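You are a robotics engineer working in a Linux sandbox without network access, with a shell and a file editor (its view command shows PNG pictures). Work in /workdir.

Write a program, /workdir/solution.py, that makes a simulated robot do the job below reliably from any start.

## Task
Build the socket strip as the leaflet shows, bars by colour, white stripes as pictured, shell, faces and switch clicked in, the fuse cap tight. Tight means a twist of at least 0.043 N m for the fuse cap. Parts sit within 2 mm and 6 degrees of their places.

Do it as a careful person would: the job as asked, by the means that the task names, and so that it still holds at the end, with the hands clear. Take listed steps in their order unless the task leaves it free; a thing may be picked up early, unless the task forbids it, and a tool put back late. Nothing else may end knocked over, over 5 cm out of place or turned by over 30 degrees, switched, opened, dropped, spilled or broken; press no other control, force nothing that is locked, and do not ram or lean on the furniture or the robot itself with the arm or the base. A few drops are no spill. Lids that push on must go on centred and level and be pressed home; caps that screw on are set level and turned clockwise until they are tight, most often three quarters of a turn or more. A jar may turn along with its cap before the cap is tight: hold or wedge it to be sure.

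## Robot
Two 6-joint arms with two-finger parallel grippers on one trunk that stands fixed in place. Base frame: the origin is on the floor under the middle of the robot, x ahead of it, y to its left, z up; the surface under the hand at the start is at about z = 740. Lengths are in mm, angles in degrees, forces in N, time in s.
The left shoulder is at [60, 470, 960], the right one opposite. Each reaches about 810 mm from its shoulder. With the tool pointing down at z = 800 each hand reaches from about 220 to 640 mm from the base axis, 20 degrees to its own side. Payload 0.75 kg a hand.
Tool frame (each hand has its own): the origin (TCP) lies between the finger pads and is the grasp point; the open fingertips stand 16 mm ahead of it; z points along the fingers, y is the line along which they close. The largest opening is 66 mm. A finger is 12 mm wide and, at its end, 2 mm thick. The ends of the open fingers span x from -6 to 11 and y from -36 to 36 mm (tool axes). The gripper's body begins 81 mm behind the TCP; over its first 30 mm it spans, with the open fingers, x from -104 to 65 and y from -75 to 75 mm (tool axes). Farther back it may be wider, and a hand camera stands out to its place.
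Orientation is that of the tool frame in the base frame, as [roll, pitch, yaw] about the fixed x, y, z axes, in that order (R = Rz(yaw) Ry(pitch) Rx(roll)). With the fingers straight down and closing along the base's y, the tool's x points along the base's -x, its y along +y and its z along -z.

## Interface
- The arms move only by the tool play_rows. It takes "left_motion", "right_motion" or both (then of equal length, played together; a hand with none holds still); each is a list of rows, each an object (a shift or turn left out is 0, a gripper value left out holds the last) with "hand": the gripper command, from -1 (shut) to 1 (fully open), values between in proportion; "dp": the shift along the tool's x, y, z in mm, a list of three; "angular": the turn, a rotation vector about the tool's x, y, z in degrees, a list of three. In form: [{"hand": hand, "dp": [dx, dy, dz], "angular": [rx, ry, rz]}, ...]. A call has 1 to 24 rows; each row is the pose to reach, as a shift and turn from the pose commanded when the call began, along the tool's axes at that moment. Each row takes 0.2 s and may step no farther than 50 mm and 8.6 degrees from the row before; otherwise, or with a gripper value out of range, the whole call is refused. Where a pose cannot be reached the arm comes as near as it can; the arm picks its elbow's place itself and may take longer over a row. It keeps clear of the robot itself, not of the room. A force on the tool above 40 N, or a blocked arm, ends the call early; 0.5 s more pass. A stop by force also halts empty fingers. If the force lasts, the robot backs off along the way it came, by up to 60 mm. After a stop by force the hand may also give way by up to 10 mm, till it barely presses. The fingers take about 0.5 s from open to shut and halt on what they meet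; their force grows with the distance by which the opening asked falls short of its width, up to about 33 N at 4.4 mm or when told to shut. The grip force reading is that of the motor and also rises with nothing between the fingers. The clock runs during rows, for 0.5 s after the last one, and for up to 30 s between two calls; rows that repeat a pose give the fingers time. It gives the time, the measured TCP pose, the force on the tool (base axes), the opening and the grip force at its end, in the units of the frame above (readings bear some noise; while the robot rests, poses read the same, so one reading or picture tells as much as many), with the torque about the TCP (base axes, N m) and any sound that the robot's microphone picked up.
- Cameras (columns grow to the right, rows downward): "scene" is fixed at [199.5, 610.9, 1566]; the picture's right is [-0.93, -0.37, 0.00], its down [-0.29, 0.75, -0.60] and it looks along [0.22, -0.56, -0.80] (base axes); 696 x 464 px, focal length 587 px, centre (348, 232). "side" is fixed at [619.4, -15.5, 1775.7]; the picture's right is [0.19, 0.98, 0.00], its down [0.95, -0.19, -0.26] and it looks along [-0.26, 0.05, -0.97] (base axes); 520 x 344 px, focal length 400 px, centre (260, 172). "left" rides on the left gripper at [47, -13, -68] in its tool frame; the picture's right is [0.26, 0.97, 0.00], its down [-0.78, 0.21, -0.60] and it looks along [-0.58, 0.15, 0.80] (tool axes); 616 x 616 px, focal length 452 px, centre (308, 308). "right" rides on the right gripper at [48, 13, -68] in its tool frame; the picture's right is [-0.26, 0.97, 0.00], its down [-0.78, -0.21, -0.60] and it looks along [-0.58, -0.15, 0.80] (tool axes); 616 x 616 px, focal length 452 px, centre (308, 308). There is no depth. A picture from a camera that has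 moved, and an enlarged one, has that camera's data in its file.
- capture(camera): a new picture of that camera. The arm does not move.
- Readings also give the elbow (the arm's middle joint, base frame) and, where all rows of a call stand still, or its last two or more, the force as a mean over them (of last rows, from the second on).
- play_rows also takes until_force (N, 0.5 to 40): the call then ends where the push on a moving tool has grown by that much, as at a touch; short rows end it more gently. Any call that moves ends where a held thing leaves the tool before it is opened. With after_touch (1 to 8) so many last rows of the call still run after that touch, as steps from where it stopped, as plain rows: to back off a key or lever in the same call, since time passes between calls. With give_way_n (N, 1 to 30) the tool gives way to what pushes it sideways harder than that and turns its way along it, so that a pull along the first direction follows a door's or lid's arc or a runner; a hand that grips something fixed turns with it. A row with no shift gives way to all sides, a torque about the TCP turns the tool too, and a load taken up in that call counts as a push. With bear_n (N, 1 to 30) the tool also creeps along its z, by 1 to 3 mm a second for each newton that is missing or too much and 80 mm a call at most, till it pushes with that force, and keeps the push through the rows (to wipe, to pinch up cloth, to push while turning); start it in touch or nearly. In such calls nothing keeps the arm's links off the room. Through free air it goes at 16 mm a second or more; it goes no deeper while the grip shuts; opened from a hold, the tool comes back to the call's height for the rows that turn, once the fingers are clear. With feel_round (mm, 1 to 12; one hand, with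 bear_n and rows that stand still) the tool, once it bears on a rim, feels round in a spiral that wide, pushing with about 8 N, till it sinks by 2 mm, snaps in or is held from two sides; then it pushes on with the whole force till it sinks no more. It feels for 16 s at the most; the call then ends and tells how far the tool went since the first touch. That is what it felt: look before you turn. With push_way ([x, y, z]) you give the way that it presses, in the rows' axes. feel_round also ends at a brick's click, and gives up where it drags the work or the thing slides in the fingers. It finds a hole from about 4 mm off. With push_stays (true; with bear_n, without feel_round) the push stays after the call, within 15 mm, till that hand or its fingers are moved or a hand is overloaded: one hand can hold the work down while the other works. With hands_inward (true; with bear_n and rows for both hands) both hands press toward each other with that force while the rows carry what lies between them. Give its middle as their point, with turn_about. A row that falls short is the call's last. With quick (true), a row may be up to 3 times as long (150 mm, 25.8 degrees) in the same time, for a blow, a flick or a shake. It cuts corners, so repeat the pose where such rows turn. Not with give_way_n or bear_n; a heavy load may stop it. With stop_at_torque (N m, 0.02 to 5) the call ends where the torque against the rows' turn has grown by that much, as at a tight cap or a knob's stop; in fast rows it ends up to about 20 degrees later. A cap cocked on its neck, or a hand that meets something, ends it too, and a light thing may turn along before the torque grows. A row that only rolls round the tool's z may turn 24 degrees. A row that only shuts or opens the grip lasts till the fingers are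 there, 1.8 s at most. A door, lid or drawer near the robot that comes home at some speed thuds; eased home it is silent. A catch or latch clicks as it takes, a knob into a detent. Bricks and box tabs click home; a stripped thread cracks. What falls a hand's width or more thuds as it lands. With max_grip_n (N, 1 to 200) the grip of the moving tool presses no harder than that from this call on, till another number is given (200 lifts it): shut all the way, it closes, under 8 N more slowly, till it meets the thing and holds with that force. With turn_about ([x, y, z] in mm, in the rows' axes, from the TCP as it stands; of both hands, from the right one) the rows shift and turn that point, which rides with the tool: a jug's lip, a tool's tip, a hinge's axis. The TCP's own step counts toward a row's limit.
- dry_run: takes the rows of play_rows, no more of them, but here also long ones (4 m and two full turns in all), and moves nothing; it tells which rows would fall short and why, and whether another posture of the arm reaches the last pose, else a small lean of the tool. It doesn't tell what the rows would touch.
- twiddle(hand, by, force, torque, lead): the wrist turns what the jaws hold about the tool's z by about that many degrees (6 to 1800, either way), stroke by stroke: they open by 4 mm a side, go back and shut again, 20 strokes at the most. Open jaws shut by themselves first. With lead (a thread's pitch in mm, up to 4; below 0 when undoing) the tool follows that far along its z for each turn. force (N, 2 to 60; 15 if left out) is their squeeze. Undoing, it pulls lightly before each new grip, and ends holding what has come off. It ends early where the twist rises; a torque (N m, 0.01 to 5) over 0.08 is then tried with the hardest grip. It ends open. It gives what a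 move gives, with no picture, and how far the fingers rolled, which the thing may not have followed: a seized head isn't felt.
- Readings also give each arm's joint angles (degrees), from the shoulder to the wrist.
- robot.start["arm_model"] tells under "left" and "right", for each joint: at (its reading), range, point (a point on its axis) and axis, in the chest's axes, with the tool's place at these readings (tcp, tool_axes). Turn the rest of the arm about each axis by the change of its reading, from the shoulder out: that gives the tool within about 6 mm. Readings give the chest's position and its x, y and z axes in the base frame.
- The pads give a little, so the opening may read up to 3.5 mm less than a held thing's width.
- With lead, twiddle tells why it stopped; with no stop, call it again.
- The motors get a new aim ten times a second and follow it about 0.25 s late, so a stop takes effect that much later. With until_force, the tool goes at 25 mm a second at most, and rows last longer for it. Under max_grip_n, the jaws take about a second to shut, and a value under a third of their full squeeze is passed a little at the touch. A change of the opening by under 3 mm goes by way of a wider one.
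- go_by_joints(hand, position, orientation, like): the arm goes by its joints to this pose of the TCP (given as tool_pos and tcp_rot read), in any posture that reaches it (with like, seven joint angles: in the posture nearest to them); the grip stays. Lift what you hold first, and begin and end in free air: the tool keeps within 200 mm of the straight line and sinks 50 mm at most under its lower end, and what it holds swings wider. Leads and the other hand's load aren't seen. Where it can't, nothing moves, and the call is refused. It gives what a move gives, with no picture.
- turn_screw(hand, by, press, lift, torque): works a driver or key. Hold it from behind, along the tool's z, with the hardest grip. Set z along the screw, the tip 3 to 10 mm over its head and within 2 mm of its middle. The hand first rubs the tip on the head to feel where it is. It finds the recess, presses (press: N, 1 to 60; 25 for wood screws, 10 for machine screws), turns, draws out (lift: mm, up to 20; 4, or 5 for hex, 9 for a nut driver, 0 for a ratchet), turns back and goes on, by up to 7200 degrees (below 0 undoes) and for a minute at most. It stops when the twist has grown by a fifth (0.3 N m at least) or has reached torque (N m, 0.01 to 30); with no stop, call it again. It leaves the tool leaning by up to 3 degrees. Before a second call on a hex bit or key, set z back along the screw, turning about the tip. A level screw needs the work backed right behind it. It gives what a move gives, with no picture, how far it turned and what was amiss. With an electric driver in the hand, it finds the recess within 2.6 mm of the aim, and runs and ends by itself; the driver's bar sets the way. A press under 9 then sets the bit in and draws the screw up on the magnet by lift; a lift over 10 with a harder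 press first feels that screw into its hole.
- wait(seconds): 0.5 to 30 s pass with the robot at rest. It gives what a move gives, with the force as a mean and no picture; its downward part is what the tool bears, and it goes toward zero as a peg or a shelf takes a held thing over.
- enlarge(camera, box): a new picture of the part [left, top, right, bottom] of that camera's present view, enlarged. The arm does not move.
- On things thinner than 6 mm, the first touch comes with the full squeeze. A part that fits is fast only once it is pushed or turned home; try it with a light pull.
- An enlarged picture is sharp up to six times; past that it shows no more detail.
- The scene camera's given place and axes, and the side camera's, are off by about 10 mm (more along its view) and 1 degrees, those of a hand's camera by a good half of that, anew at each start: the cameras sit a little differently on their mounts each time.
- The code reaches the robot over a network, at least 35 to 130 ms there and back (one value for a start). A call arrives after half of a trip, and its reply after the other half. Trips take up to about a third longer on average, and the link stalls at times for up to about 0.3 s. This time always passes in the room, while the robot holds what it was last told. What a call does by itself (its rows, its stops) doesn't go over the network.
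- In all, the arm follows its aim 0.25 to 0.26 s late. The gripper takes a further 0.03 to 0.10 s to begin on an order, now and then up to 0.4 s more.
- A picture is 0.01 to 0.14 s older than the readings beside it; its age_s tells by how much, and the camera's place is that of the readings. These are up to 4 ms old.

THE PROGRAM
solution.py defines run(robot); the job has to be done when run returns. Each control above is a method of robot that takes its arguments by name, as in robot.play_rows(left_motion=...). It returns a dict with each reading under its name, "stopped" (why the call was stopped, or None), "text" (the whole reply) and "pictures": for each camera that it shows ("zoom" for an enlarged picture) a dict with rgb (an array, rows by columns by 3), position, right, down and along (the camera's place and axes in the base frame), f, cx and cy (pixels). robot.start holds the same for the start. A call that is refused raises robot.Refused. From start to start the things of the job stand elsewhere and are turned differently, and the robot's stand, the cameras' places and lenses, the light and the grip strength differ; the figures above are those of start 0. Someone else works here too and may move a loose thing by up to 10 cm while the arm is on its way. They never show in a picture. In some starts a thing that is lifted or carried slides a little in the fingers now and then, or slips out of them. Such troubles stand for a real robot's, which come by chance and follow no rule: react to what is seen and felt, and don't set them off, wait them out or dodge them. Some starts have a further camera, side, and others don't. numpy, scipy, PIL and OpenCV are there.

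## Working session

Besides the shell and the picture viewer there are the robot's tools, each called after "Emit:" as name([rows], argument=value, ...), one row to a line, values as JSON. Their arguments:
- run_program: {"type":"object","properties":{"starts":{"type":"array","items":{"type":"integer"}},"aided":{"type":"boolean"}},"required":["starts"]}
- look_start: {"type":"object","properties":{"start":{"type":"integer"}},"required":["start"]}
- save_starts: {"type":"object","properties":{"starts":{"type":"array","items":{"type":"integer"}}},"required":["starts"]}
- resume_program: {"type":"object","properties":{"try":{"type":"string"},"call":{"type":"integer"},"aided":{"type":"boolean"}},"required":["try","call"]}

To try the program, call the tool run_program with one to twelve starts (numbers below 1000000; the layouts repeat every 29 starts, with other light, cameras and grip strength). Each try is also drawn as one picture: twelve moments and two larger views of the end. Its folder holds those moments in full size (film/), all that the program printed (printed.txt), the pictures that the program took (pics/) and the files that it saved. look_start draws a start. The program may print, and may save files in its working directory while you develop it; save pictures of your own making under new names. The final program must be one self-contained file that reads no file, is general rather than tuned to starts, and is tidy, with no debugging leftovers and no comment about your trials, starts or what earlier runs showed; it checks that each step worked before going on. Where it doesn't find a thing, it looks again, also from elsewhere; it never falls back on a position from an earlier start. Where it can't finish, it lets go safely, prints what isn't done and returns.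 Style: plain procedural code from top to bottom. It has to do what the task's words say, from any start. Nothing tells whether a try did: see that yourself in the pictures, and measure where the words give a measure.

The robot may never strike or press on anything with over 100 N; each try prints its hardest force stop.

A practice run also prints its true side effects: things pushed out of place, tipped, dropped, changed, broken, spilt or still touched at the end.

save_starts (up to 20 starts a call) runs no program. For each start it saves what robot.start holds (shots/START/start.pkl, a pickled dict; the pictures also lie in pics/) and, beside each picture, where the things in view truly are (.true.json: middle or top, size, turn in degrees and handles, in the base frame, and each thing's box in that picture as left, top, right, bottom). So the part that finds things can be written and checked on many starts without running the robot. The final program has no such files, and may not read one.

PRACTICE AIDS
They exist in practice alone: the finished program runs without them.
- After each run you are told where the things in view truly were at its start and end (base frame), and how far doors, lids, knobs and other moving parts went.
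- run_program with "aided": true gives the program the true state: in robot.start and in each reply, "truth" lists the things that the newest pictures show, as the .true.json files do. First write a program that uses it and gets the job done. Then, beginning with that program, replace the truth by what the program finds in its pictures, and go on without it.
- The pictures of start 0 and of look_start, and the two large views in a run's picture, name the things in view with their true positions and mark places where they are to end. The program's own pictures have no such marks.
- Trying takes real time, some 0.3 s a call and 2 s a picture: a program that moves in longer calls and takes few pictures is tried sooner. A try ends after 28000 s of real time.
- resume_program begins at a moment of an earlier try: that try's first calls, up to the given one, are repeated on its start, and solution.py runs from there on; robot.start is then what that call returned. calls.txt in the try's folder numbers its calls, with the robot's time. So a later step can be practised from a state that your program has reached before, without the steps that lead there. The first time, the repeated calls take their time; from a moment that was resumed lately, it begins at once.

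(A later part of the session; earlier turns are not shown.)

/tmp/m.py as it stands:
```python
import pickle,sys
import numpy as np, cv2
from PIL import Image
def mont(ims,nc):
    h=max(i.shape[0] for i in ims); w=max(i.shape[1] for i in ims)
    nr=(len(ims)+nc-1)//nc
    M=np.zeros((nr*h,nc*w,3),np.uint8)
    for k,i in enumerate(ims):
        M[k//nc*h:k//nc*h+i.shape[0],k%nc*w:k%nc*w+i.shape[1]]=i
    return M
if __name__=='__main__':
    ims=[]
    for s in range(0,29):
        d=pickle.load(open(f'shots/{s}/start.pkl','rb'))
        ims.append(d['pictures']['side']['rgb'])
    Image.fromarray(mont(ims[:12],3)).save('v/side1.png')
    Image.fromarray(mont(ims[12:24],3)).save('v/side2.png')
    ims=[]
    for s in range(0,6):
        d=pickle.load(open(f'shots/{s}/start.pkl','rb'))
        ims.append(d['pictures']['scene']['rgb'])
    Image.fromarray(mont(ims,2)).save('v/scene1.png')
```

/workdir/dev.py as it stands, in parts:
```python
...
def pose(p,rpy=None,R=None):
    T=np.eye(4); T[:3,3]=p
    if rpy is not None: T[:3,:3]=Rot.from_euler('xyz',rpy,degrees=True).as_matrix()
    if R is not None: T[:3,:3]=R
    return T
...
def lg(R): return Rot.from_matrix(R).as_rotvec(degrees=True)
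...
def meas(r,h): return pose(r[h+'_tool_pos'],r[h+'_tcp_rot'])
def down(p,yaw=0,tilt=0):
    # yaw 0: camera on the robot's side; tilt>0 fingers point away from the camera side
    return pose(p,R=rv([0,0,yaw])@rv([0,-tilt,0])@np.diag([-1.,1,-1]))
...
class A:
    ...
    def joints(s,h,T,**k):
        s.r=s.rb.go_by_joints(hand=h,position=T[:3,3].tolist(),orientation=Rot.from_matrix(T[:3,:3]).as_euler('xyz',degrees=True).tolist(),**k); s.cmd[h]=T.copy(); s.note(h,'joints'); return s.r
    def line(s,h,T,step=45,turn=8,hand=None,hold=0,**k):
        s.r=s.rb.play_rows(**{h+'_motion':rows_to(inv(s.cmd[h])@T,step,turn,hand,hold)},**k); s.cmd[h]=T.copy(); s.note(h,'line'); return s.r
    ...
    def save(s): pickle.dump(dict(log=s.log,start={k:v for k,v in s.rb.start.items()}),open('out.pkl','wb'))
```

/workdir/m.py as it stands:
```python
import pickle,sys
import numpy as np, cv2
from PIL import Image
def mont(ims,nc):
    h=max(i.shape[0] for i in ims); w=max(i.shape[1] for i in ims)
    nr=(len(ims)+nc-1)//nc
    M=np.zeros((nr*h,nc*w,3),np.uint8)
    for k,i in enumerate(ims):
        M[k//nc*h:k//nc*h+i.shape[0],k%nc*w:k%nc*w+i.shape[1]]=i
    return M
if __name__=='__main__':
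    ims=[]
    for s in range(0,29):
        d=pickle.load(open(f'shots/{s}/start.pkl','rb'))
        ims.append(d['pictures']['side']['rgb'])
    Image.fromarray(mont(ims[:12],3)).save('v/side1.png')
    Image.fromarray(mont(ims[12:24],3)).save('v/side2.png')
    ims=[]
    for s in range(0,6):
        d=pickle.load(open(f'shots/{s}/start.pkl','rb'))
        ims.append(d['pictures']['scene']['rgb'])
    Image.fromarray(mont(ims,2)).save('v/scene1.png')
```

Emit:
run_program(starts=[0])

```text
start 0: the program ran to its end; ended at 46 s after 40 calls; force stops 0; side effects: none; picture: runs/006_start0/film.png
truly, at the start (base frame, mm): lower shell middle [509.0, 70.0, 762.0], turned -90.0 degrees; brown contact bar middle [359.0, 287.0, 764.0], turned -90.0 degrees; green contact bar middle [394.0, 287.0, 764.0], turned -90.0 degrees; blue contact bar middle [429.0, 287.0, 764.0], turned -90.0 degrees; power inlet middle [583.0, 297.0, 763.0], turned -90.0 degrees; fuse holder middle [297.0, 238.0, 762.0], turned -165.0 degrees; ceramic fuse middle [357.0, -100.0, 769.0], turned -90.0 degrees; safety shutter middle [540.0, -171.0, 757.0], turned -3.0 degrees; safety shutter middle [391.0, -98.0, 757.0], turned -166.0 degrees; safety shutter middle [299.0, -150.0, 746.0], turned 5.0 degrees; upper shell middle [414.0, 70.0, 762.0], turned -90.0 degrees; switch button middle [611.0, -73.0, 763.0], turned -140.0 degrees; fuse cap middle [317.0, -280.0, 747.0], turned -151.0 degrees; socket face middle [499.0, -110.0, 758.0], turned -90.0 degrees; socket face middle [536.0, -253.0, 756.0], turned 47.0 degrees; socket face middle [635.0, -166.0, 758.0], turned -95.0 degrees
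truly, at the end (base frame, mm): lower shell middle [509.0, 70.0, 762.0], turned -90.0 degrees; brown contact bar middle [359.0, 287.0, 764.0], turned -90.0 degrees; green contact bar middle [394.0, 287.0, 764.0], turned -90.0 degrees; blue contact bar middle [429.0, 287.0, 764.0], turned -90.0 degrees; power inlet middle [583.0, 297.0, 763.0], turned -90.0 degrees; fuse holder middle [297.0, 238.0, 762.0], turned -165.0 degrees; ceramic fuse middle [357.0, -100.0, 769.0], turned -90.0 degrees; safety shutter middle [540.0, -171.0, 757.0], turned -3.0 degrees; safety shutter middle [391.0, -98.0, 757.0], turned -166.0 degrees; safety shutter middle [299.0, -150.0, 746.0], turned 5.0 degrees; upper shell middle [414.0, 70.0, 762.0], turned -90.0 degrees; switch button middle [611.0, -73.0, 763.0], turned -140.0 degrees; fuse cap middle [317.0, -280.0, 747.0], turned -151.0 degrees; socket face middle [499.0, -110.0, 758.0], turned -90.0 degrees; socket face middle [536.0, -253.0, 756.0], turned 47.0 degrees; socket face middle [635.0, -166.0, 758.0], turned -95.0 degrees
t 1.220712423324585
t 6.085594177246094
t 25.941428661346436
time_s: 31.5
left_tool_pos: [427.1, 133.3, 839.1]
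left_tcp_rot: [179.6, -1.4, 150.1]
left_wrist_force: [-0.2, -0.8, -0.2]
left_wrist_torque: [-0.02, 0.01, 0.0]
left_gripper_width: 65.9
left_grasp_force: 0.0
left_joint angles: [42.6, 37.4, 0.0, 76.8, 0.0, 67.2, 12.6]
left_elbow: [230.9, 313.9, 1162.2]
right_tool_pos: [265.5, -113.6, 1073.7]
right_tcp_rot: [-179.1, -0.6, -179.8]
right_wrist_force: [0.9, -0.1, 0.5]
right_wrist_torque: [-0.02, -0.01, -0.01]
right_gripper_width: 66.2
right_grasp_force: 0.0
right_joint angles: [60.0, 11.2, 0.0, 72.9, 0.2, 97.0, 59.7]
right_elbow: [118.5, -367.3, 1243.1]
left joints allow a turn about the tool's z of: [180.0, -160.0]
chest position: [0.2, -0.0, 960.0]
chest axes: [[1.0, 0.0, 0.0], [0.0, 1.0, 0.0], [0.0, 0.0, 1.0]] []
```

```bash
cd /workdir; cat > a.py <<'E'
from dev import *
o=pickle.load(open('runs/006_start0/out.pkl','rb'))
for l in o['log']:
    r=l['r']
    if 'left_tool_pos' not in r: print(l['what'],r.keys()); continue
    M=meas(r,'left'); print(l['what'][:4],r['time_s'],l['cmd'][:3,3]-[430,130,850],M[:3,3]-[430,130,850],lg(M[:3,:3]@l['cmd'][:3,:3].T),r['left_wrist_force'])
E
python3 a.py
```

```text
join 1.5 [0. 0. 0.] [-1.8  1.  -4.2] [0.52 0.51 0.3 ] [0.3, -0.6, 0.8]
wait 3.1 [0. 0. 0.] [-1.9  1.1 -4.7] [0.52 0.51 0.3 ] [0.2, 0.4, 1.7]
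wait 4.6 [0. 0. 0.] [-2.1  1.1 -4.9] [0.57 0.59 0.3 ] [0.0, -0.4, 1.0]
wait 6.2 [0. 0. 0.] [-2.2  1.3 -5.3] [0.57 0.59 0.3 ] [-0.4, -1.0, 1.7]
pic 6.2 [0. 0. 0.] [-2.2  1.3 -5.3] [0.57 0.59 0.3 ] [-0.4, -1.0, 1.7]
line 7.0 [1. 0. 0.] [-2.7  1.4 -6.9] [0.76 0.72 0.2 ] [-2.5, 1.4, 0.2]
line 7.8 [2. 0. 0.] [-2.7  1.5 -7. ] [0.76 0.72 0.1 ] [-1.5, 1.1, 0.3]
line 8.6 [3. 0. 0.] [-2.7  1.5 -8.6] [0.91 0.98 0.1 ] [-4.2, 3.3, 1.1]
line 9.4 [4. 0. 0.] [-2.5  1.5 -8.6] [0.91 0.98 0.1 ] [-3.6, 2.6, 0.5]
line 10.1 [3. 0. 0.] [-1.8  2.2 -9.2] [0.91 0.98 0.1 ] [-1.6, 0.9, 1.6]
line 10.9 [2. 0. 0.] [-1.7  2.3 -9.2] [0.91 0.98 0.1 ] [-1.1, 0.9, 1.1]
line 11.7 [1. 0. 0.] [-1.7  2.3 -9.2] [0.91 0.98 0.1 ] [0.3, 0.7, 0.7]
line 12.4 [0. 0. 0.] [ -2.1   2.8 -10.1] [0.91 0.98 0.1 ] [1.3, -1.8, -0.8]
line 13.2 [-1.  0.  0.] [ -2.8   3.4 -11.3] [1.1  1.1  0.09] [2.1, -1.9, -0.2]
line 14.0 [-2.  0.  0.] [ -3.6   3.9 -12. ] [1.15 1.19 0.09] [2.3, -2.2, 0.0]
line 14.7 [0. 0. 0.] [ -3.7   3.8 -12. ] [1.15 1.19 0.09] [0.0, 0.0, -0.2]
line 15.5 [0. 1. 0.] [ -3.7   3.8 -12. ] [1.15 1.19 0.09] [2.1, -1.1, 0.3]
line 16.2 [0. 2. 0.] [ -3.9   4.3 -12.4] [1.15 1.19 0.09] [2.2, -2.1, 0.2]
line 17.0 [0. 3. 0.] [ -4.    4.4 -12.4] [1.15 1.19 0.09] [2.3, -1.1, 0.4]
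line 17.8 [0. 4. 0.] [ -5.    5.6 -14.1] [1.3  1.45 0.09] [2.0, -2.6, -0.6]
line 18.5 [0. 3. 0.] [ -5.    5.6 -14.1] [1.25 1.36 0.09] [2.9, -3.0, -0.4]
line 19.3 [0. 2. 0.] [ -5.    5.6 -14. ] [1.25 1.36 0.09] [0.1, -1.1, -0.8]
line 20.1 [0. 1. 0.] [ -4.9   5.6 -13.9] [1.25 1.36 0.09] [-0.8, 1.9, 0.2]
line 20.8 [0. 0. 0.] [ -4.9   5.3 -13.3] [1.38 1.4  0.09] [-1.5, 1.1, -0.2]
line 21.6 [ 0. -1.  0.] [ -4.4   4.8 -12.6] [1.25 1.36 0.09] [-1.7, 1.8, -0.7]
line 22.4 [ 0. -2.  0.] [ -3.7   4.  -11.4] [1.2  1.27 0.09] [-1.9, 1.9, -0.1]
line 23.1 [0. 0. 0.] [ -3.7   3.9 -11.3] [1.15 1.19 0.09] [-1.2, 0.8, 1.4]
line 23.9 [0. 0. 1.] [ -3.7   3.8 -11.3] [1.15 1.19 0.09] [0.0, 0.9, -0.1]
line 24.6 [0. 0. 2.] [ -3.6   3.8 -11.3] [1.15 1.19 0.09] [-0.2, 0.5, -0.4]
line 25.4 [0. 0. 3.] [ -4.    4.1 -11.2] [1.2  1.27 0.09] [-0.5, 0.0, -0.2]
line 26.2 [0. 0. 4.] [ -4.2   4.5 -11.2] [1.38 1.4  0.09] [-0.2, 1.2, -2.1]
line 26.9 [0. 0. 3.] [ -4.2   4.4 -11.1] [1.38 1.4  0.09] [1.3, -0.4, -0.8]
line 27.7 [0. 0. 2.] [ -3.9   4.1 -11.1] [1.25 1.36 0.09] [0.1, -1.4, -0.1]
line 28.5 [0. 0. 1.] [ -4.    3.7 -11. ] [1.2  1.27 0.09] [-0.6, -0.3, 0.3]
line 29.2 [0. 0. 0.] [ -3.7   3.5 -11. ] [1.15 1.19 0.09] [0.0, 0.4, 0.7]
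line 30.0 [ 0.  0. -1.] [ -3.    3.4 -10.8] [1.05 1.01 0.1 ] [0.6, -0.5, 1.1]
line 30.8 [ 0.  0. -2.] [ -2.9   3.3 -10.8] [1.05 1.01 0.1 ] [-1.1, 1.0, 1.5]
line 31.5 [0. 0. 0.] [ -2.9   3.3 -10.9] [1.05 1.01 0.1 ] [-0.2, -0.8, -0.2]
wait 35.1 [0. 0. 0.] [ -3.    3.4 -11. ] [1.05 1.01 0.1 ] [0.2, -0.3, -0.8]
wait 45.6 [0. 0. 0.] [ -3.1   3.4 -11. ] [1.1  1.1  0.09] [-0.5, 0.2, 0.0]
```

```bash
cd /workdir; cat > kin.py <<'E'
from dev import *
# analytic arm: q=(waist, shoulder, elbow, forearm roll, wrist pitch, wrist roll)
def Rx(a): a=np.radians(a);c,s=np.cos(a),np.sin(a); return np.array([[1,0,0],[0,c,-s],[0,s,c]])
def Ry(a): a=np.radians(a);c,s=np.cos(a),np.sin(a); return np.array([[c,0,s],[0,1,0],[-s,0,c]])
def Rz(a): a=np.radians(a);c,s=np.cos(a),np.sin(a); return np.array([[c,-s,0],[s,c,0],[0,0,1]])
UP=np.array([60.,0,300]); FORE=300.; HAND=199.7
def fk(h,q):
    s=1 if h=='left' else -1
    R=Rz(-s*q[0])@Ry(q[1]); p=np.array([60.,470*s,960])+R@UP
    R=R@Ry(q[2]); p=p+R[:,2]*FORE
    R=R@Rz(-s*q[3])@Ry(q[4]); p=p+R[:,2]*HAND
    return pose(p,R=R@Rz(-s*q[5]))
def ik(h,T):
    s=1 if h=='left' else -1
    w=T[:3,3]-T[:3,2]*HAND-np.array([60.,470*s,960])
    az=np.degrees(np.arctan2(w[1],w[0])); r=np.hypot(w[0],w[1]); d=np.linalg.norm(w); U=np.linalg.norm(UP); o=np.degrees(np.arctan2(UP[0],UP[2]))
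    c=(d*d-U*U-FORE**2)/(2*U*FORE)
    if c>1: return None
    b=np.arccos(c); a=np.degrees(np.arctan2(r,w[2])-np.arctan2(FORE*np.sin(b),U+FORE*np.cos(b)))
    q2=a-o; q3=np.degrees(b)+o
    M=(Rz(az)@Ry(q2+q3)).T@T[:3,:3]
    e=Rot.from_matrix(M).as_euler('ZYZ',degrees=True)
    return np.array([-s*az,q2,q3,-s*e[0],e[1],-s*e[2]])
def qread(r,h): return np.delete(np.array(r[h+'_joint angles'],float),2)
if __name__=='__main__':
    for s in (0,1,2,5):
        d=pickle.load(open(f'shots/{s}/start.pkl','rb'))
        for h in('left','right'):
            q=np.delete(d['arm_model'][h]['at'],2); T=fk(h,q); print(q,T[:3,3]-[0,0,960]-d['arm_model'][h]['tcp'],lg(T[:3,:3]@np.array(d['arm_model'][h]['tool_axes'])), ik(h,meas(d,h))-q)
    o=pickle.load(open('runs/006_start0/out.pkl','rb'))
    q0=ik('left',o['log'][0]['cmd'])
    for l in o['log']:
        r=l['r']; print(r['time_s'],ik('left',l['cmd'])-q0,ik('left',meas(r,'left'))-q0,qread(r,'left')-q0)
E
python3 kin.py
```

```text
[ 61.    21.59  55.64   0.06 104.06  60.74] [ 0.15 -0.41 -0.16] [ 0.    0.05 -0.04] [ 0.03 -0.14  0.14 -0.07 -0.04  0.09]
[60.01 11.3  72.67  0.03 97.19 59.77] [ 0.11  0.42 -0.02] [0.   0.04 0.04] [-0.01 -0.09  0.16 -0.01 -0.06  0.03]
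[ 61.02  21.78  56.86   0.03 102.67  60.74] [ 0.13 -0.37 -0.13] [-0.    0.05 -0.05] [ 0.01 -0.14  0.2  -0.04 -0.11  0.08]
[41.45 11.27 86.55  0.   83.35 41.21] [ 0.26  0.31 -0.09] [-0.    0.05  0.04] [ 0.04 -0.12  0.17 -0.07 -0.09  0.08]
[51.42 14.23 79.62  0.01 87.37 51.13] [ 0.24 -0.4  -0.05] [-0.01  0.05 -0.05] [-0.   -0.19  0.27 -0.03 -0.15  0.08]
[41.79 12.01 79.77  0.1  89.34 41.27] [ 0.23  0.29 -0.03] [0.01 0.04 0.04] [ 0.02 -0.08  0.08 -0.03  0.01  0.03]
[53.98 26.86 64.94  0.03 89.54 53.71] [ 0.09 -0.33 -0.24] [ 0.    0.05 -0.05] [ 0.01 -0.02 -0.03 -0.03  0.07  0.08]
[59.74  8.08 75.67  0.   97.39 59.45] [ 0.16  0.38 -0.01] [-0.    0.04  0.05] [ 0.03 -0.1   0.13 -0.08 -0.06  0.11]
1.5 [0. 0. 0. 0. 0. 0.] [ 0.07  0.44  0.07 -0.04  0.21  0.39] [ 0.12  0.58 -0.13  0.    0.35  0.32]
3.1 [0. 0. 0. 0. 0. 0.] [ 0.07  0.46  0.15 -0.04  0.12  0.38] [ 0.12  0.58 -0.03  0.    0.25  0.32]
4.6 [0. 0. 0. 0. 0. 0.] [ 0.08  0.51  0.09 -0.02  0.22  0.38] [ 0.12  0.58 -0.03  0.    0.25  0.32]
6.2 [0. 0. 0. 0. 0. 0.] [ 0.07  0.5   0.19 -0.02  0.13  0.37] [ 0.12  0.58 -0.03  0.    0.25  0.32]
6.2 [0. 0. 0. 0. 0. 0.] [ 0.07  0.5   0.19 -0.02  0.13  0.37] [ 0.12  0.58 -0.03  0.    0.25  0.32]
7.0 [-0.08  0.14 -0.26 -0.    0.11 -0.08] [ 0.12  0.7   0.17 -0.07  0.17  0.35] [ 0.12  0.88 -0.03  0.    0.25  0.22]
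7.8 [-0.15  0.28 -0.51  0.    0.23 -0.15] [ 0.11  0.69  0.2  -0.08  0.15  0.24] [ 0.12  0.88 -0.03  0.    0.25  0.12]
8.6 [-0.23  0.42 -0.77  0.    0.35 -0.23] [ 0.09  1.02 -0.06 -0.01  0.38  0.18] [ 0.12  1.08 -0.13  0.    0.45  0.12]
9.4 [-0.31  0.56 -1.03 -0.    0.46 -0.31] [ 0.07  1.05 -0.11 -0.01  0.4   0.17] [ 0.12  1.08 -0.23  0.    0.45  0.12]
10.1 [-0.23  0.42 -0.77  0.    0.35 -0.23] [-0.04  1.1  -0.09 -0.01  0.32  0.06] [-0.08  1.18 -0.23  0.    0.45  0.02]
10.9 [-0.15  0.28 -0.51  0.    0.23 -0.15] [-0.06  1.11 -0.1  -0.01  0.32  0.04] [-0.08  1.18 -0.23  0.    0.45  0.02]
11.7 [-0.08  0.14 -0.26 -0.    0.11 -0.08] [-0.06  1.11 -0.1  -0.01  0.32  0.04] [-0.08  1.18 -0.23  0.    0.45  0.02]
12.4 [0. 0. 0. 0. 0. 0.] [-0.07  1.06  0.17 -0.01  0.1   0.03] [-0.08  1.18 -0.03  0.    0.25  0.02]
13.2 [ 0.08 -0.14  0.25 -0.   -0.11  0.08] [-0.05  1.13  0.3  -0.07  0.12  0.08] [-0.08  1.18  0.27  0.    0.15  0.02]
14.0 [ 0.15 -0.28  0.51  0.   -0.23  0.15] [-0.03  1.08  0.54 -0.04  0.03  0.08] [-0.08  1.18  0.37  0.    0.15  0.02]
14.7 [0. 0. 0. 0. 0. 0.] [-0.02  1.08  0.54 -0.04  0.03  0.09] [-0.08  1.18  0.37  0.    0.15  0.02]
15.5 [-0.08 -0.13  0.23 -0.   -0.1  -0.08] [-0.02  1.08  0.54 -0.04  0.03  0.09] [-0.08  1.18  0.37  0.    0.05  0.02]
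16.2 [-0.17 -0.26  0.47  0.   -0.21 -0.17] [-0.04  1.03  0.73 -0.04 -0.1   0.07] [-0.08  1.18  0.57  0.    0.05  0.02]
17.0 [-0.25 -0.38  0.7   0.   -0.31 -0.25] [-0.05  1.    0.77 -0.04 -0.13  0.07] [-0.08  1.18  0.57  0.    0.05  0.02]
17.8 [-0.34 -0.51  0.93 -0.   -0.42 -0.34] [-0.1   1.05  1.05  0.03 -0.16 -0.01] [-0.08  1.18  0.87  0.   -0.05  0.02]
18.5 [-0.25 -0.38  0.7   0.   -0.31 -0.25] [-0.09  0.99  1.16  0.   -0.3   0.01] [-0.08  1.18  0.87  0.   -0.05  0.02]
19.3 [-0.17 -0.26  0.47  0.   -0.21 -0.17] [-0.09  0.98  1.16  0.   -0.29  0.01] [-0.08  1.18  0.87  0.   -0.05  0.02]
20.1 [-0.08 -0.13  0.23 -0.   -0.1  -0.08] [-0.09  0.98  1.13  0.   -0.27 -0.  ] [-0.08  1.18  0.87  0.   -0.05  0.02]
20.8 [0. 0. 0. 0. 0. 0.] [-0.04  1.05  0.88 -0.08  0.03  0.08] [-0.08  1.18  0.77  0.    0.05  0.02]
21.6 [ 0.08  0.13 -0.23 -0.    0.11  0.08] [-0.07  1.04  0.75  0.    0.06  0.03] [-0.08  1.18  0.67  0.    0.05  0.02]
22.4 [ 0.17  0.26 -0.47  0.    0.21  0.17] [-0.04  1.07  0.44 -0.02  0.24  0.06] [-0.08  1.18  0.37  0.    0.25  0.02]
23.1 [0. 0. 0. 0. 0. 0.] [-0.03  1.01  0.52 -0.04  0.11  0.09] [-0.08  1.18  0.37  0.    0.25  0.02]
23.9 [ 0.   -0.08 -0.06  0.    0.14 -0.  ] [-0.02  1.02  0.5  -0.04  0.12  0.09] [-0.08  1.18  0.27  0.    0.25  0.02]
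24.6 [ 0.   -0.16 -0.12  0.    0.28 -0.  ] [-0.03  1.04  0.48 -0.04  0.14  0.09] [-0.08  1.18  0.27  0.    0.25  0.02]
25.4 [ 0.   -0.24 -0.19 -0.    0.43  0.  ] [-0.03  1.    0.52 -0.02  0.22  0.07] [-0.08  1.18  0.27  0.    0.35  0.02]
26.2 [ 0.   -0.32 -0.25  0.    0.57  0.  ] [-0.03  1.07  0.41 -0.08  0.49  0.1 ] [-0.08  1.18  0.27  0.    0.55  0.02]
26.9 [ 0.   -0.24 -0.19 -0.    0.43  0.  ] [-0.02  1.07  0.38 -0.08  0.51  0.11] [-0.08  1.18  0.27  0.    0.55  0.02]
27.7 [ 0.   -0.16 -0.12  0.    0.28 -0.  ] [-0.05  1.07  0.38  0.    0.4   0.05] [-0.08  1.08  0.27  0.    0.45  0.02]
28.5 [ 0.   -0.08 -0.06  0.    0.14 -0.  ] [ 0.    1.03  0.42 -0.02  0.29  0.11] [0.02 1.08 0.27 0.   0.35 0.02]
29.2 [0. 0. 0. 0. 0. 0.] [ 0.01  1.04  0.41 -0.04  0.2   0.12] [0.02 1.08 0.27 0.   0.35 0.02]
30.0 [ 0.    0.08  0.06  0.   -0.14  0.  ] [-0.02  1.    0.44 -0.09  0.02  0.11] [0.02 1.08 0.27 0.   0.15 0.02]
30.8 [ 0.    0.16  0.12 -0.   -0.28  0.  ] [-0.02  1.03  0.39 -0.09  0.04  0.11] [0.02 1.08 0.27 0.   0.05 0.02]
31.5 [0. 0. 0. 0. 0. 0.] [-0.02  1.03  0.39 -0.09  0.03  0.11] [0.02 1.08 0.27 0.   0.05 0.02]
35.1 [0. 0. 0. 0. 0. 0.] [-0.02  1.02  0.45 -0.09 -0.01  0.11] [0.02 1.08 0.27 0.   0.05 0.02]
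45.6 [0. 0. 0. 0. 0. 0.] [-0.02  1.07  0.36 -0.07  0.13  0.1 ] [0.02 1.08 0.27 0.   0.15 0.02]
```

```bash
cd /workdir; cat > a.py <<'E'
import kin
from kin import *
from scipy.optimize import least_squares
D=[]
for s in range(40):
    d=pickle.load(open(f'shots/{s}/start.pkl','rb'))
    for h in('left','right'):
        m=d['arm_model'][h]; D.append((h,np.delete(m['at'],2),np.array(m['tcp'])+[0,0,960],np.array(m['point'])+[0,0,960]))
def res(x):
    kin.UP=np.array([x[0],0,x[1]]);kin.FORE=x[2];kin.HAND=x[3]
    return np.concatenate([fk(h,q)[:3,3]-p for h,q,p,_ in D])
r=least_squares(res,[60,300,300,200]);print(r.x,r.fun.std())
print(np.mean([np.linalg.norm(P[3]-P[1]) for *_,P in D]),np.mean([np.linalg.norm(P[5]-P[3]) for *_,P in D]),np.mean([np.linalg.norm(P[5]-p) for _,_,p,P in D]))
print(np.mean([lg(fk(h,q)[:3,:3].T@np.array(pickle.load(open(f'shots/{i//2}/start.pkl','rb'))['arm_model'][h]['tool_axes']).T) for i,(h,q,p,_) in enumerate(D) if h=='left'],0))
E
python3 a.py
cat > solution.py <<'E'
import sys; sys.path.insert(0,'/workdir')
from kin import *
def run(robot):
    a=A(robot); h='left'
    T=down([440,130,850],-30)
    a.joints(h,T); q0=ik(h,T); a.pic(h)
    for j in range(6):
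        seq=list(np.arange(1,7)*.25)+list(np.arange(5,-9,-1)*.25)+list(np.arange(-7,1)*.25)
        for k,d in enumerate(seq):
            q=q0.copy(); q[j]+=d
            a.line(h,fk(h,q))
            if k in(2,5,9,12,15,19,23,27): a.pic(h)
    a.save()
E
```

```text
[ 59.59 299.94 300.02 199.67] 0.04363342449582739
305.8519287023919 299.9955813147415 199.74458163038412
[-0.   -0.05 -0.05]
```

Emit:
run_program(starts=[0,29,58])

```text
start 0: the program ran to its end; ended at 134 s after 218 calls; force stops 0; side effects: none; picture: runs/007_start0/film.png
truly, at the start (base frame, mm): lower shell middle [509.0, 70.0, 762.0], turned -90.0 degrees; brown contact bar middle [359.0, 287.0, 764.0], turned -90.0 degrees; green contact bar middle [394.0, 287.0, 764.0], turned -90.0 degrees; blue contact bar middle [429.0, 287.0, 764.0], turned -90.0 degrees; power inlet middle [583.0, 297.0, 763.0], turned -90.0 degrees; fuse holder middle [297.0, 238.0, 762.0], turned -165.0 degrees; ceramic fuse middle [357.0, -100.0, 769.0], turned -90.0 degrees; safety shutter middle [540.0, -171.0, 757.0], turned -3.0 degrees; safety shutter middle [391.0, -98.0, 757.0], turned -166.0 degrees; safety shutter middle [299.0, -150.0, 746.0], turned 5.0 degrees; upper shell middle [414.0, 70.0, 762.0], turned -90.0 degrees; switch button middle [611.0, -73.0, 763.0], turned -140.0 degrees; fuse cap middle [317.0, -280.0, 747.0], turned -151.0 degrees; socket face middle [499.0, -110.0, 758.0], turned -90.0 degrees; socket face middle [536.0, -253.0, 756.0], turned 47.0 degrees; socket face middle [635.0, -166.0, 758.0], turned -95.0 degrees
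truly, at the end (base frame, mm): lower shell middle [509.0, 70.0, 762.0], turned -90.0 degrees; brown contact bar middle [359.0, 287.0, 764.0], turned -90.0 degrees; green contact bar middle [394.0, 287.0, 764.0], turned -90.0 degrees; blue contact bar middle [429.0, 287.0, 764.0], turned -90.0 degrees; power inlet middle [583.0, 297.0, 763.0], turned -90.0 degrees; fuse holder middle [297.0, 238.0, 762.0], turned -165.0 degrees; ceramic fuse middle [357.0, -100.0, 769.0], turned -90.0 degrees; safety shutter middle [540.0, -171.0, 757.0], turned -3.0 degrees; safety shutter middle [391.0, -98.0, 757.0], turned -166.0 degrees; safety shutter middle [299.0, -150.0, 746.0], turned 5.0 degrees; upper shell middle [414.0, 70.0, 762.0], turned -90.0 degrees; switch button middle [611.0, -73.0, 763.0], turned -140.0 degrees; fuse cap middle [317.0, -280.0, 747.0], turned -151.0 degrees; socket face middle [499.0, -110.0, 758.0], turned -90.0 degrees; socket face middle [536.0, -253.0, 756.0], turned 47.0 degrees; socket face middle [635.0, -166.0, 758.0], turned -95.0 degrees

start 29: the program ran to its end; ended at 131 s after 218 calls; force stops 0; side effects: none; picture: runs/007_start29/film.png
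truly, at the start (base frame, mm): lower shell middle [509.0, 70.0, 762.0], turned -90.0 degrees; brown contact bar middle [359.0, 287.0, 764.0], turned -90.0 degrees; green contact bar middle [394.0, 287.0, 764.0], turned -90.0 degrees; blue contact bar middle [429.0, 287.0, 764.0], turned -90.0 degrees; power inlet middle [583.0, 297.0, 763.0], turned -90.0 degrees; fuse holder middle [297.0, 238.0, 762.0], turned -165.0 degrees; ceramic fuse middle [357.0, -100.0, 769.0], turned -90.0 degrees; safety shutter middle [540.0, -171.0, 757.0], turned -3.0 degrees; safety shutter middle [391.0, -98.0, 757.0], turned -166.0 degrees; safety shutter middle [299.0, -150.0, 746.0], turned 5.0 degrees; upper shell middle [414.0, 70.0, 762.0], turned -90.0 degrees; switch button middle [611.0, -73.0, 763.0], turned -140.0 degrees; fuse cap middle [317.0, -280.0, 747.0], turned -151.0 degrees; socket face middle [499.0, -110.0, 758.0], turned -90.0 degrees; socket face middle [536.0, -253.0, 756.0], turned 47.0 degrees; socket face middle [635.0, -166.0, 758.0], turned -95.0 degrees
truly, at the end (base frame, mm): lower shell middle [509.0, 70.0, 762.0], turned -90.0 degrees; brown contact bar middle [359.0, 287.0, 764.0], turned -90.0 degrees; green contact bar middle [394.0, 287.0, 764.0], turned -90.0 degrees; blue contact bar middle [429.0, 287.0, 764.0], turned -90.0 degrees; power inlet middle [583.0, 297.0, 763.0], turned -90.0 degrees; fuse holder middle [297.0, 238.0, 762.0], turned -165.0 degrees; ceramic fuse middle [357.0, -100.0, 769.0], turned -90.0 degrees; safety shutter middle [540.0, -171.0, 757.0], turned -3.0 degrees; safety shutter middle [391.0, -98.0, 757.0], turned -166.0 degrees; safety shutter middle [299.0, -150.0, 746.0], turned 5.0 degrees; upper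 shell middle [414.0, 70.0, 762.0], turned -90.0 degrees; switch button middle [611.0, -73.0, 763.0], turned -140.0 degrees; fuse cap middle [317.0, -280.0, 747.0], turned -151.0 degrees; socket face middle [499.0, -110.0, 758.0], turned -90.0 degrees; socket face middle [536.0, -253.0, 756.0], turned 47.0 degrees; socket face middle [635.0, -166.0, 758.0], turned -95.0 degrees

start 58: the program ran to its end; ended at 147 s after 218 calls; force stops 0; side effects: none; picture: runs/007_start58/film.png
truly, at the start (base frame, mm): lower shell middle [509.0, 70.0, 762.0], turned -90.0 degrees; brown contact bar middle [359.0, 287.0, 764.0], turned -90.0 degrees; green contact bar middle [394.0, 287.0, 764.0], turned -90.0 degrees; blue contact bar middle [429.0, 287.0, 764.0], turned -90.0 degrees; power inlet middle [583.0, 297.0, 763.0], turned -90.0 degrees; fuse holder middle [297.0, 238.0, 762.0], turned -165.0 degrees; ceramic fuse middle [357.0, -100.0, 769.0], turned -90.0 degrees; safety shutter middle [540.0, -171.0, 757.0], turned -3.0 degrees; safety shutter middle [391.0, -98.0, 757.0], turned -166.0 degrees; safety shutter middle [299.0, -150.0, 746.0], turned 5.0 degrees; upper shell middle [414.0, 70.0, 762.0], turned -90.0 degrees; switch button middle [611.0, -73.0, 763.0], turned -140.0 degrees; fuse cap middle [318.0, -280.0, 747.0], turned -151.0 degrees; socket face middle [499.0, -110.0, 758.0], turned -90.0 degrees; socket face middle [536.0, -253.0, 756.0], turned 47.0 degrees; socket face middle [635.0, -166.0, 758.0], turned -95.0 degrees
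truly, at the end (base frame, mm): lower shell middle [509.0, 70.0, 762.0], turned -90.0 degrees; brown contact bar middle [359.0, 287.0, 764.0], turned -90.0 degrees; green contact bar middle [394.0, 287.0, 764.0], turned -90.0 degrees; blue contact bar middle [429.0, 287.0, 764.0], turned -90.0 degrees; power inlet middle [583.0, 297.0, 763.0], turned -90.0 degrees; fuse holder middle [297.0, 238.0, 762.0], turned -165.0 degrees; ceramic fuse middle [357.0, -100.0, 769.0], turned -90.0 degrees; safety shutter middle [540.0, -171.0, 757.0], turned -3.0 degrees; safety shutter middle [391.0, -98.0, 757.0], turned -166.0 degrees; safety shutter middle [299.0, -150.0, 746.0], turned 5.0 degrees; upper shell middle [414.0, 70.0, 762.0], turned -90.0 degrees; switch button middle [611.0, -73.0, 763.0], turned -140.0 degrees; fuse cap middle [318.0, -280.0, 747.0], turned -151.0 degrees; socket face middle [499.0, -110.0, 758.0], turned -90.0 degrees; socket face middle [536.0, -253.0, 756.0], turned 47.0 degrees; socket face middle [635.0, -166.0, 758.0], turned -95.0 degrees
```

```bash
ls /workdir/runs
```

```text
003_start0
004_start0
005_start0
006_start0
007_start0
007_start29
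007_start58
```

```bash
cd /workdir; sed -i 's/UP=np.array(\[60.,0,300\])/UP=np.array([59.55,0,300])/' kin.py; python3 -c "import matplotlib" ; cat > a.py <<'E'
from kin import *
np.set_printoptions(precision=1,linewidth=200)
for s in (0,29,58):
    o=pickle.load(open(f'runs/007_start{s}/out.pkl','rb'))
    L=[l for l in o['log'] if l['what']=='line']; q0=ik('left',o['log'][0]['cmd'])
    print(s,qread(o['log'][0]['r'],'left')-q0)
    for j in range(6):
        ll=L[28*j:28*j+28]
        if j==0: print('c',' '.join(f"{100*(ik('left',l['cmd'])-q0)[j]:4.0f}" for l in ll))
        print(j,' '.join(f"{100*(qread(l['r'],'left')-q0)[j]:4.0f}" for l in ll))
E
python3 a.py
```

```text
0 [-0.   0.6 -0.1  0.   0.5  0.3]
c   25   50   75  100  125  150  125  100   75   50   25    0  -25  -50  -75 -100 -125 -150 -175 -200 -175 -150 -125 -100  -75  -50  -25    0
0   -2   28   48   88  108  128  128  128  108   88   58   38  -12  -22  -52  -72 -102 -112 -152 -182 -182 -182 -152 -122 -102  -82  -52  -32
1   76   96  106  146  166  186  186  186  186  186  186  186  186  176  116  116   96   66   56   16   16   16   16   16   16   16   16   46
2   39   39   89  109  169  169  169  169  149  119   89   59   49    9   -1  -41  -71  -71  -91 -141 -141 -141  -71  -41  -41  -41   -1   -1
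3   30   30   60   70  100  150  160   90   90   90   30   30    0  -40  -70  -80 -120 -120 -150 -190 -190 -170 -170 -110 -110  -50  -50   10
4   25   25   85   95   95  155  145  135  115   85   75   45   -5  -15  -55  -55  -65  -85 -165 -165 -165 -155 -135 -115  -95  -85  -55  -45
5   18   28   48   78   78   78   78   78   88   68   48   48  -42  -42  -62  -82  -92 -102 -122 -212 -212 -202 -202 -112 -112  -92  -92   -2
29 [-0.   0.4  0.3 -0.1  0.3  0.4]
c   25   50   75  100  125  150  125  100   75   50   25    0  -25  -50  -75 -100 -125 -150 -175 -200 -175 -150 -125 -100  -75  -50  -25    0
0   -2   28   48   98  108  138  138  138  108   78   58   28    8  -22  -52  -72 -102 -142 -162 -162 -162 -162 -142 -142 -112  -82  -52  -12
1   76   86  136  146  166  186  196  186  196  196  186  186  186  176  156  116  106   66   46   36    6    6    6    6    6    6   36   46
2   49   69   69  139  149  149  149  139  119   99   59   29    9    9   -1  -31  -81 -121 -151 -181 -181 -141 -121  -71  -21   -1   -1    9
3   20   20   60   60  120  120  120  120   80   80   60   10  -20  -20  -60 -100 -100 -140 -170 -170 -170 -170 -150  -90  -90  -80  -20  -20
4   15   35   45   75  105  145  165  115  115   95    5   25   15  -65  -75  -65  -65 -135 -135 -125 -125 -125  -95  -95  -75  -55  -55   35
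5   28   28   48   48   58   78   78   88   88   38   38   38   -2   -2  -42  -82  -92 -102 -102 -182 -182 -182 -172 -142 -142 -142  -62  -42
58 [-0.   0.4  0.2  0.   0.2  0.4]
c   25   50   75  100  125  150  125  100   75   50   25    0  -25  -50  -75 -100 -125 -150 -175 -200 -175 -150 -125 -100  -75  -50  -25    0
0   -2   28   48   78   98  118  128  128   98   88   58   38    8  -22  -42  -72  -92 -122 -142 -172 -172 -172 -142 -122  -92  -72  -42  -12
1   76   96  106  146  176  186  206  206  206  206  206  206  196  176  146  136   76   76   36   26   26   26   26   26   26   26   36   46
2   39   59  119  129  149  179  159  139  129  109   69   59   49   -1  -11  -51  -51  -71 -141 -151 -151 -151  -81  -81  -31  -31  -11    9
3   10   10   60   80   80  130  130  100  100   60   50   10    0  -50  -50 -100 -100 -100 -140 -170 -170 -170 -120 -120  -90  -90  -30  -30
4   45   45   55   55  105  135  135  105   85   75   35   35  -25  -25  -25  -85  -85  -85 -155 -155 -155 -125 -115  -85  -75  -75  -55  -45
5    8   38   48   78   88   88   88   88   88   68   68   48   28   18  -52  -62 -102 -132 -152 -182 -182 -172 -172 -152 -132 -122  -92  -22Traceback (most recent call last):
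  File "<string>", line 1, in <module>
    import matplotlib
ModuleNotFoundError: No module named 'matplotlib'
```

View /workdir/runs/007_start0/pics/002_left.png

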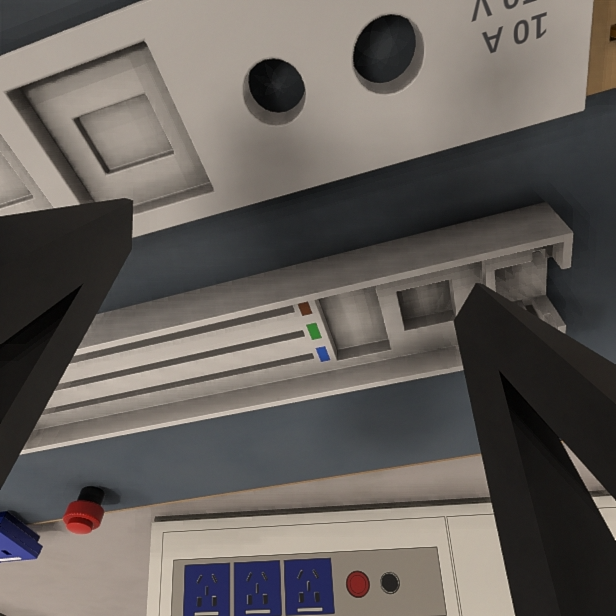

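```bash
cd /workdir; cat >> kin.py <<'E'
E
cat > cam.py <<'E'
from kin import *
def cam_T(p): return pose(p['position'],R=np.array([p['right'],p['down'],p['along']]).T)
def mount(start,h):
    M=inv(meas(start,h))@cam_T(start['pictures'][h]); u,_,v=np.linalg.svd(M[:3,:3]); M[:3,:3]=u@v; return M
def look(C,pt,d,yaw,tilt):
    T=down([0,0,0],yaw,tilt); W=T@C; T[:3,3]=np.array(pt)-W[:3,2]*d-W[:3,3]; return T
def ok(h,T):
    q=ik(h,T)
    return q is not None and q[2]>25 and q[1]<68 and abs(q[3])<100 and 5<q[4]<122 and abs(q[5])<170
E
cat > solution.py <<'E'
import sys; sys.path.insert(0,'/workdir')
from cam import *
def run(robot):
    a=A(robot); C={h:mount(robot.start,h) for h in('left','right')}
    print(C)
    n=np.linalg.norm(np.array(robot.start['pictures']['scene']['position'])-[199.5,610.9,1566])
    s29=abs(robot.start['right_tool_pos'][0]-313)<2
    if n<1:
      J=[('left','low',[509,150,765],170,[(-40,-15),(20,-30),(-100,-10),(50,0),(-40,15)],2.),
         ('left','lowm',[509,30,765],200,[(-40,0),(-40,15),(-80,0)],1.5),
         ('left','up',[414,110,772],190,[(-40,-35),(20,-10),(-100,-10),(-40,20)],1.5),
         ('left','bars',[394,287,765],190,[(-20,-35),(0,0),(-90,0),(0,25)],1.2),
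         ('left','inlet',[583,297,763],150,[(-20,-20),(0,10),(-100,10),(80,10),(150,0),(-160,0)],3),
         ('left','holder',[297,238,762],170,[(-20,-35),(-40,10),(-130,15)],3)]
    else:
      J=[('right','face',[499,-110,760],160,[(40,-25),(0,10),(90,20),(130,10)],2.5),
         ('right','shut',[391,-98,757],140,[(40,-35),(0,10),(90,20)],4),
         ('right','fuse',[357,-100,770],160,[(40,-35),(70,10)],3),
         ('right','block',[357,-135,770],200,[(40,-35),(70,10)],1.5),
         ('right','switch',[611,-73,763],160,[(40,10),(40,30)],4),
         ('right','cap',[317,-280,747],140,[(40,-35),(0,20),(90,20)],4),
         ('right','tface',[536,-253,756],160,[(40,-15),(90,25),(-30,25)],2.5),
         ('right','lowr',[509,-20,765],200,[(40,0),(80,10),(40,20)],1.5),
         ('right','upr',[414,-10,772],190,[(40,-25),(80,10),(0,20)],1.5)]
    for h,name,pt,d,views,z in J:
        for yaw,tilt in views:
            T=look(C[h],pt,d,yaw,tilt)
            if not ok(h,T): print('no',name,yaw,tilt); continue
            try: a.joints(h,T)
            except robot.Refused as e: print(name,e); continue
            a.pic(h); a.log[-1]['name']=name
            w=308/z; a.pic(h,[308-w,308-w,308+w,308+w]); a.log[-1]['name']=name+'_z'
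    a.save()
E
```

```text
(no output)
```

Emit:
run_program(starts=[0,29])

```text
start 0: the program ran to its end; ended at 51 s after 66 calls; force stops 0; side effects: none; picture: runs/008_start0/film.png
truly, at the start (base frame, mm): lower shell middle [509.0, 70.0, 762.0], turned -90.0 degrees; brown contact bar middle [359.0, 287.0, 764.0], turned -90.0 degrees; green contact bar middle [394.0, 287.0, 764.0], turned -90.0 degrees; blue contact bar middle [429.0, 287.0, 764.0], turned -90.0 degrees; power inlet middle [583.0, 297.0, 763.0], turned -90.0 degrees; fuse holder middle [297.0, 238.0, 762.0], turned -165.0 degrees; ceramic fuse middle [357.0, -100.0, 769.0], turned -90.0 degrees; safety shutter middle [540.0, -171.0, 757.0], turned -3.0 degrees; safety shutter middle [391.0, -98.0, 757.0], turned -166.0 degrees; safety shutter middle [299.0, -150.0, 746.0], turned 5.0 degrees; upper shell middle [414.0, 70.0, 762.0], turned -90.0 degrees; switch button middle [611.0, -73.0, 763.0], turned -140.0 degrees; fuse cap middle [317.0, -280.0, 747.0], turned -151.0 degrees; socket face middle [499.0, -110.0, 758.0], turned -90.0 degrees; socket face middle [536.0, -253.0, 756.0], turned 47.0 degrees; socket face middle [635.0, -166.0, 758.0], turned -95.0 degrees
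truly, at the end (base frame, mm): lower shell middle [509.0, 70.0, 762.0], turned -90.0 degrees; brown contact bar middle [359.0, 287.0, 764.0], turned -90.0 degrees; green contact bar middle [394.0, 287.0, 764.0], turned -90.0 degrees; blue contact bar middle [429.0, 287.0, 764.0], turned -90.0 degrees; power inlet middle [583.0, 297.0, 763.0], turned -90.0 degrees; fuse holder middle [297.0, 238.0, 762.0], turned -165.0 degrees; ceramic fuse middle [357.0, -100.0, 769.0], turned -90.0 degrees; safety shutter middle [540.0, -171.0, 757.0], turned -3.0 degrees; safety shutter middle [391.0, -98.0, 757.0], turned -166.0 degrees; safety shutter middle [299.0, -150.0, 746.0], turned 5.0 degrees; upper shell middle [414.0, 70.0, 762.0], turned -90.0 degrees; switch button middle [611.0, -73.0, 763.0], turned -140.0 degrees; fuse cap middle [317.0, -280.0, 747.0], turned -151.0 degrees; socket face middle [499.0, -110.0, 758.0], turned -90.0 degrees; socket face middle [536.0, -253.0, 756.0], turned 47.0 degrees; socket face middle [635.0, -166.0, 758.0], turned -95.0 degrees
{'left': array([[  0.25,  -0.78,  -0.58,  47.66],
       [  0.97,   0.2 ,   0.15, -12.58],
       [  0.  ,  -0.6 ,   0.8 , -67.26],
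       [  0.  ,   0.  ,   0.  ,   1.  ]]), 'right': array([[ -0.26,  -0.78,  -0.58,  47.47],
       [  0.97,  -0.21,  -0.15,  12.27],
       [ -0.  ,  -0.6 ,   0.8 , -68.33],
       [  0.  ,   0.  ,   0.  ,   1.  ]])}
no low 20 -30
no up -40 -35
no inlet -20 -20

start 29: the program ran to its end; ended at 48 s after 66 calls; force stops 1, the hardest at 50 N; side effects: st shutter2 on the floor; picture: runs/008_start29/film.png
truly, at the start (base frame, mm): lower shell middle [509.0, 70.0, 762.0], turned -90.0 degrees; brown contact bar middle [359.0, 287.0, 764.0], turned -90.0 degrees; green contact bar middle [394.0, 287.0, 764.0], turned -90.0 degrees; blue contact bar middle [429.0, 287.0, 764.0], turned -90.0 degrees; power inlet middle [583.0, 297.0, 763.0], turned -90.0 degrees; fuse holder middle [297.0, 238.0, 762.0], turned -165.0 degrees; ceramic fuse middle [357.0, -100.0, 769.0], turned -90.0 degrees; safety shutter middle [540.0, -171.0, 757.0], turned -3.0 degrees; safety shutter middle [391.0, -98.0, 757.0], turned -166.0 degrees; safety shutter middle [299.0, -150.0, 746.0], turned 5.0 degrees; upper shell middle [414.0, 70.0, 762.0], turned -90.0 degrees; switch button middle [611.0, -73.0, 763.0], turned -140.0 degrees; fuse cap middle [317.0, -280.0, 747.0], turned -151.0 degrees; socket face middle [499.0, -110.0, 758.0], turned -90.0 degrees; socket face middle [536.0, -253.0, 756.0], turned 47.0 degrees; socket face middle [635.0, -166.0, 758.0], turned -95.0 degrees
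truly, at the end (base frame, mm): lower shell middle [499.0, 67.0, 762.0], turned -91.0 degrees; brown contact bar middle [353.0, 286.0, 764.0], turned -91.0 degrees; green contact bar middle [388.0, 286.0, 764.0], turned -91.0 degrees; blue contact bar middle [421.0, 285.0, 764.0], turned -91.0 degrees; power inlet middle [577.0, 292.0, 763.0], turned -91.0 degrees; fuse holder middle [293.0, 238.0, 762.0], turned -175.0 degrees; ceramic fuse middle [342.0, -101.0, 769.0], turned -92.0 degrees; safety shutter middle [526.0, -175.0, 757.0], turned -4.0 degrees; safety shutter middle [378.0, -99.0, 757.0], turned -168.0 degrees; safety shutter middle [260.0, -408.0, 5.0], turned -58.0 degrees; upper shell middle [404.0, 68.0, 762.0], turned -91.0 degrees; switch button middle [597.0, -79.0, 763.0], turned -140.0 degrees; fuse cap middle [317.0, -280.0, 747.0], turned -151.0 degrees; socket face middle [475.0, -139.0, 758.0], turned -74.0 degrees; socket face middle [519.0, -263.0, 755.0], turned 48.0 degrees; socket face middle [625.0, -171.0, 758.0], turned -93.0 degrees
{'left': array([[  0.25,  -0.78,  -0.58,  47.76],
       [  0.97,   0.21,   0.15, -12.97],
       [  0.  ,  -0.6 ,   0.8 , -67.57],
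       [  0.  ,   0.  ,   0.  ,   1.  ]]), 'right': array([[ -0.26,  -0.78,  -0.58,  47.58],
       [  0.97,  -0.21,  -0.15,  12.6 ],
       [  0.  ,  -0.6 ,   0.8 , -67.93],
       [  0.  ,   0.  ,   0.  ,   1.  ]])}
no face 40 -25
no shut 40 -35
no upr 40 -25
```

```bash
cd /workdir; cat > a.py <<'E'
from cam import *
from m import mont
from PIL import Image
import cv2
for s in (0,29):
    o=pickle.load(open(f'runs/008_start{s}/out.pkl','rb'))
    for i,l in enumerate(o['log']):
        if l['r'].get('stopped'): print(s,i,l['r']['stopped'],l['cmd'][:3,3],l['r'].get('right_tool_pos'),o['log'][i-1]['cmd'][:3,3],o['log'][i+1].get('name'))
    print([(i,l['name']) for i,l in enumerate(o['log']) if l.get('name','').endswith('_z')])
o=pickle.load(open(f'runs/008_start0/out.pkl','rb'))
Z=lambda n:[l['pic']['rgb'] for l in o['log'] if l.get('name')==n+'_z']
Image.fromarray(mont(Z('low'),2)).save('v/a.png')
g=lambda i:(255*(i/255.)**.55).astype(np.uint8)
Image.fromarray(mont([cv2.resize(g(i),(400,400),interpolation=cv2.INTER_AREA) for i in Z('inlet')+Z('holder')],4)).save('v/b.png')
E
python3 a.py
```

```text
[(2, 'low_z'), (5, 'low_z'), (8, 'low_z'), (11, 'low_z'), (14, 'lowm_z'), (17, 'lowm_z'), (20, 'lowm_z'), (23, 'up_z'), (26, 'up_z'), (29, 'up_z'), (32, 'bars_z'), (35, 'bars_z'), (38, 'bars_z'), (41, 'bars_z'), (44, 'inlet_z'), (47, 'inlet_z'), (50, 'inlet_z'), (53, 'inlet_z'), (56, 'inlet_z'), (59, 'holder_z'), (62, 'holder_z'), (65, 'holder_z')]
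29 48 stopped (right hand): the force on the tool passed its limit at 50 N (the readings are from after the stop); the commanded pose is now the measured one [ 484.89 -209.57  792.  ] [476.3, -296.1, 766.1] [ 523.94 -318.98  792.  ] tface
29 49 stopped (right hand): the force on the tool passed its limit at 50 N (the readings are from after the stop); the commanded pose is now the measured one [ 484.89 -209.57  792.  ] [476.3, -296.1, 766.1] [ 484.89 -209.57  792.  ] tface_z
29 50 stopped (right hand): the force on the tool passed its limit at 50 N (the readings are from after the stop); the commanded pose is now the measured one [ 484.89 -209.57  792.  ] [476.3, -296.1, 766.1] [ 484.89 -209.57  792.  ] None
[(2, 'face_z'), (5, 'face_z'), (8, 'face_z'), (11, 'shut_z'), (14, 'shut_z'), (17, 'fuse_z'), (20, 'fuse_z'), (23, 'block_z'), (26, 'block_z'), (29, 'switch_z'), (32, 'switch_z'), (35, 'cap_z'), (38, 'cap_z'), (41, 'cap_z'), (44, 'tface_z'), (47, 'tface_z'), (50, 'tface_z'), (53, 'lowr_z'), (56, 'lowr_z'), (59, 'lowr_z'), (62, 'upr_z'), (65, 'upr_z')]
```

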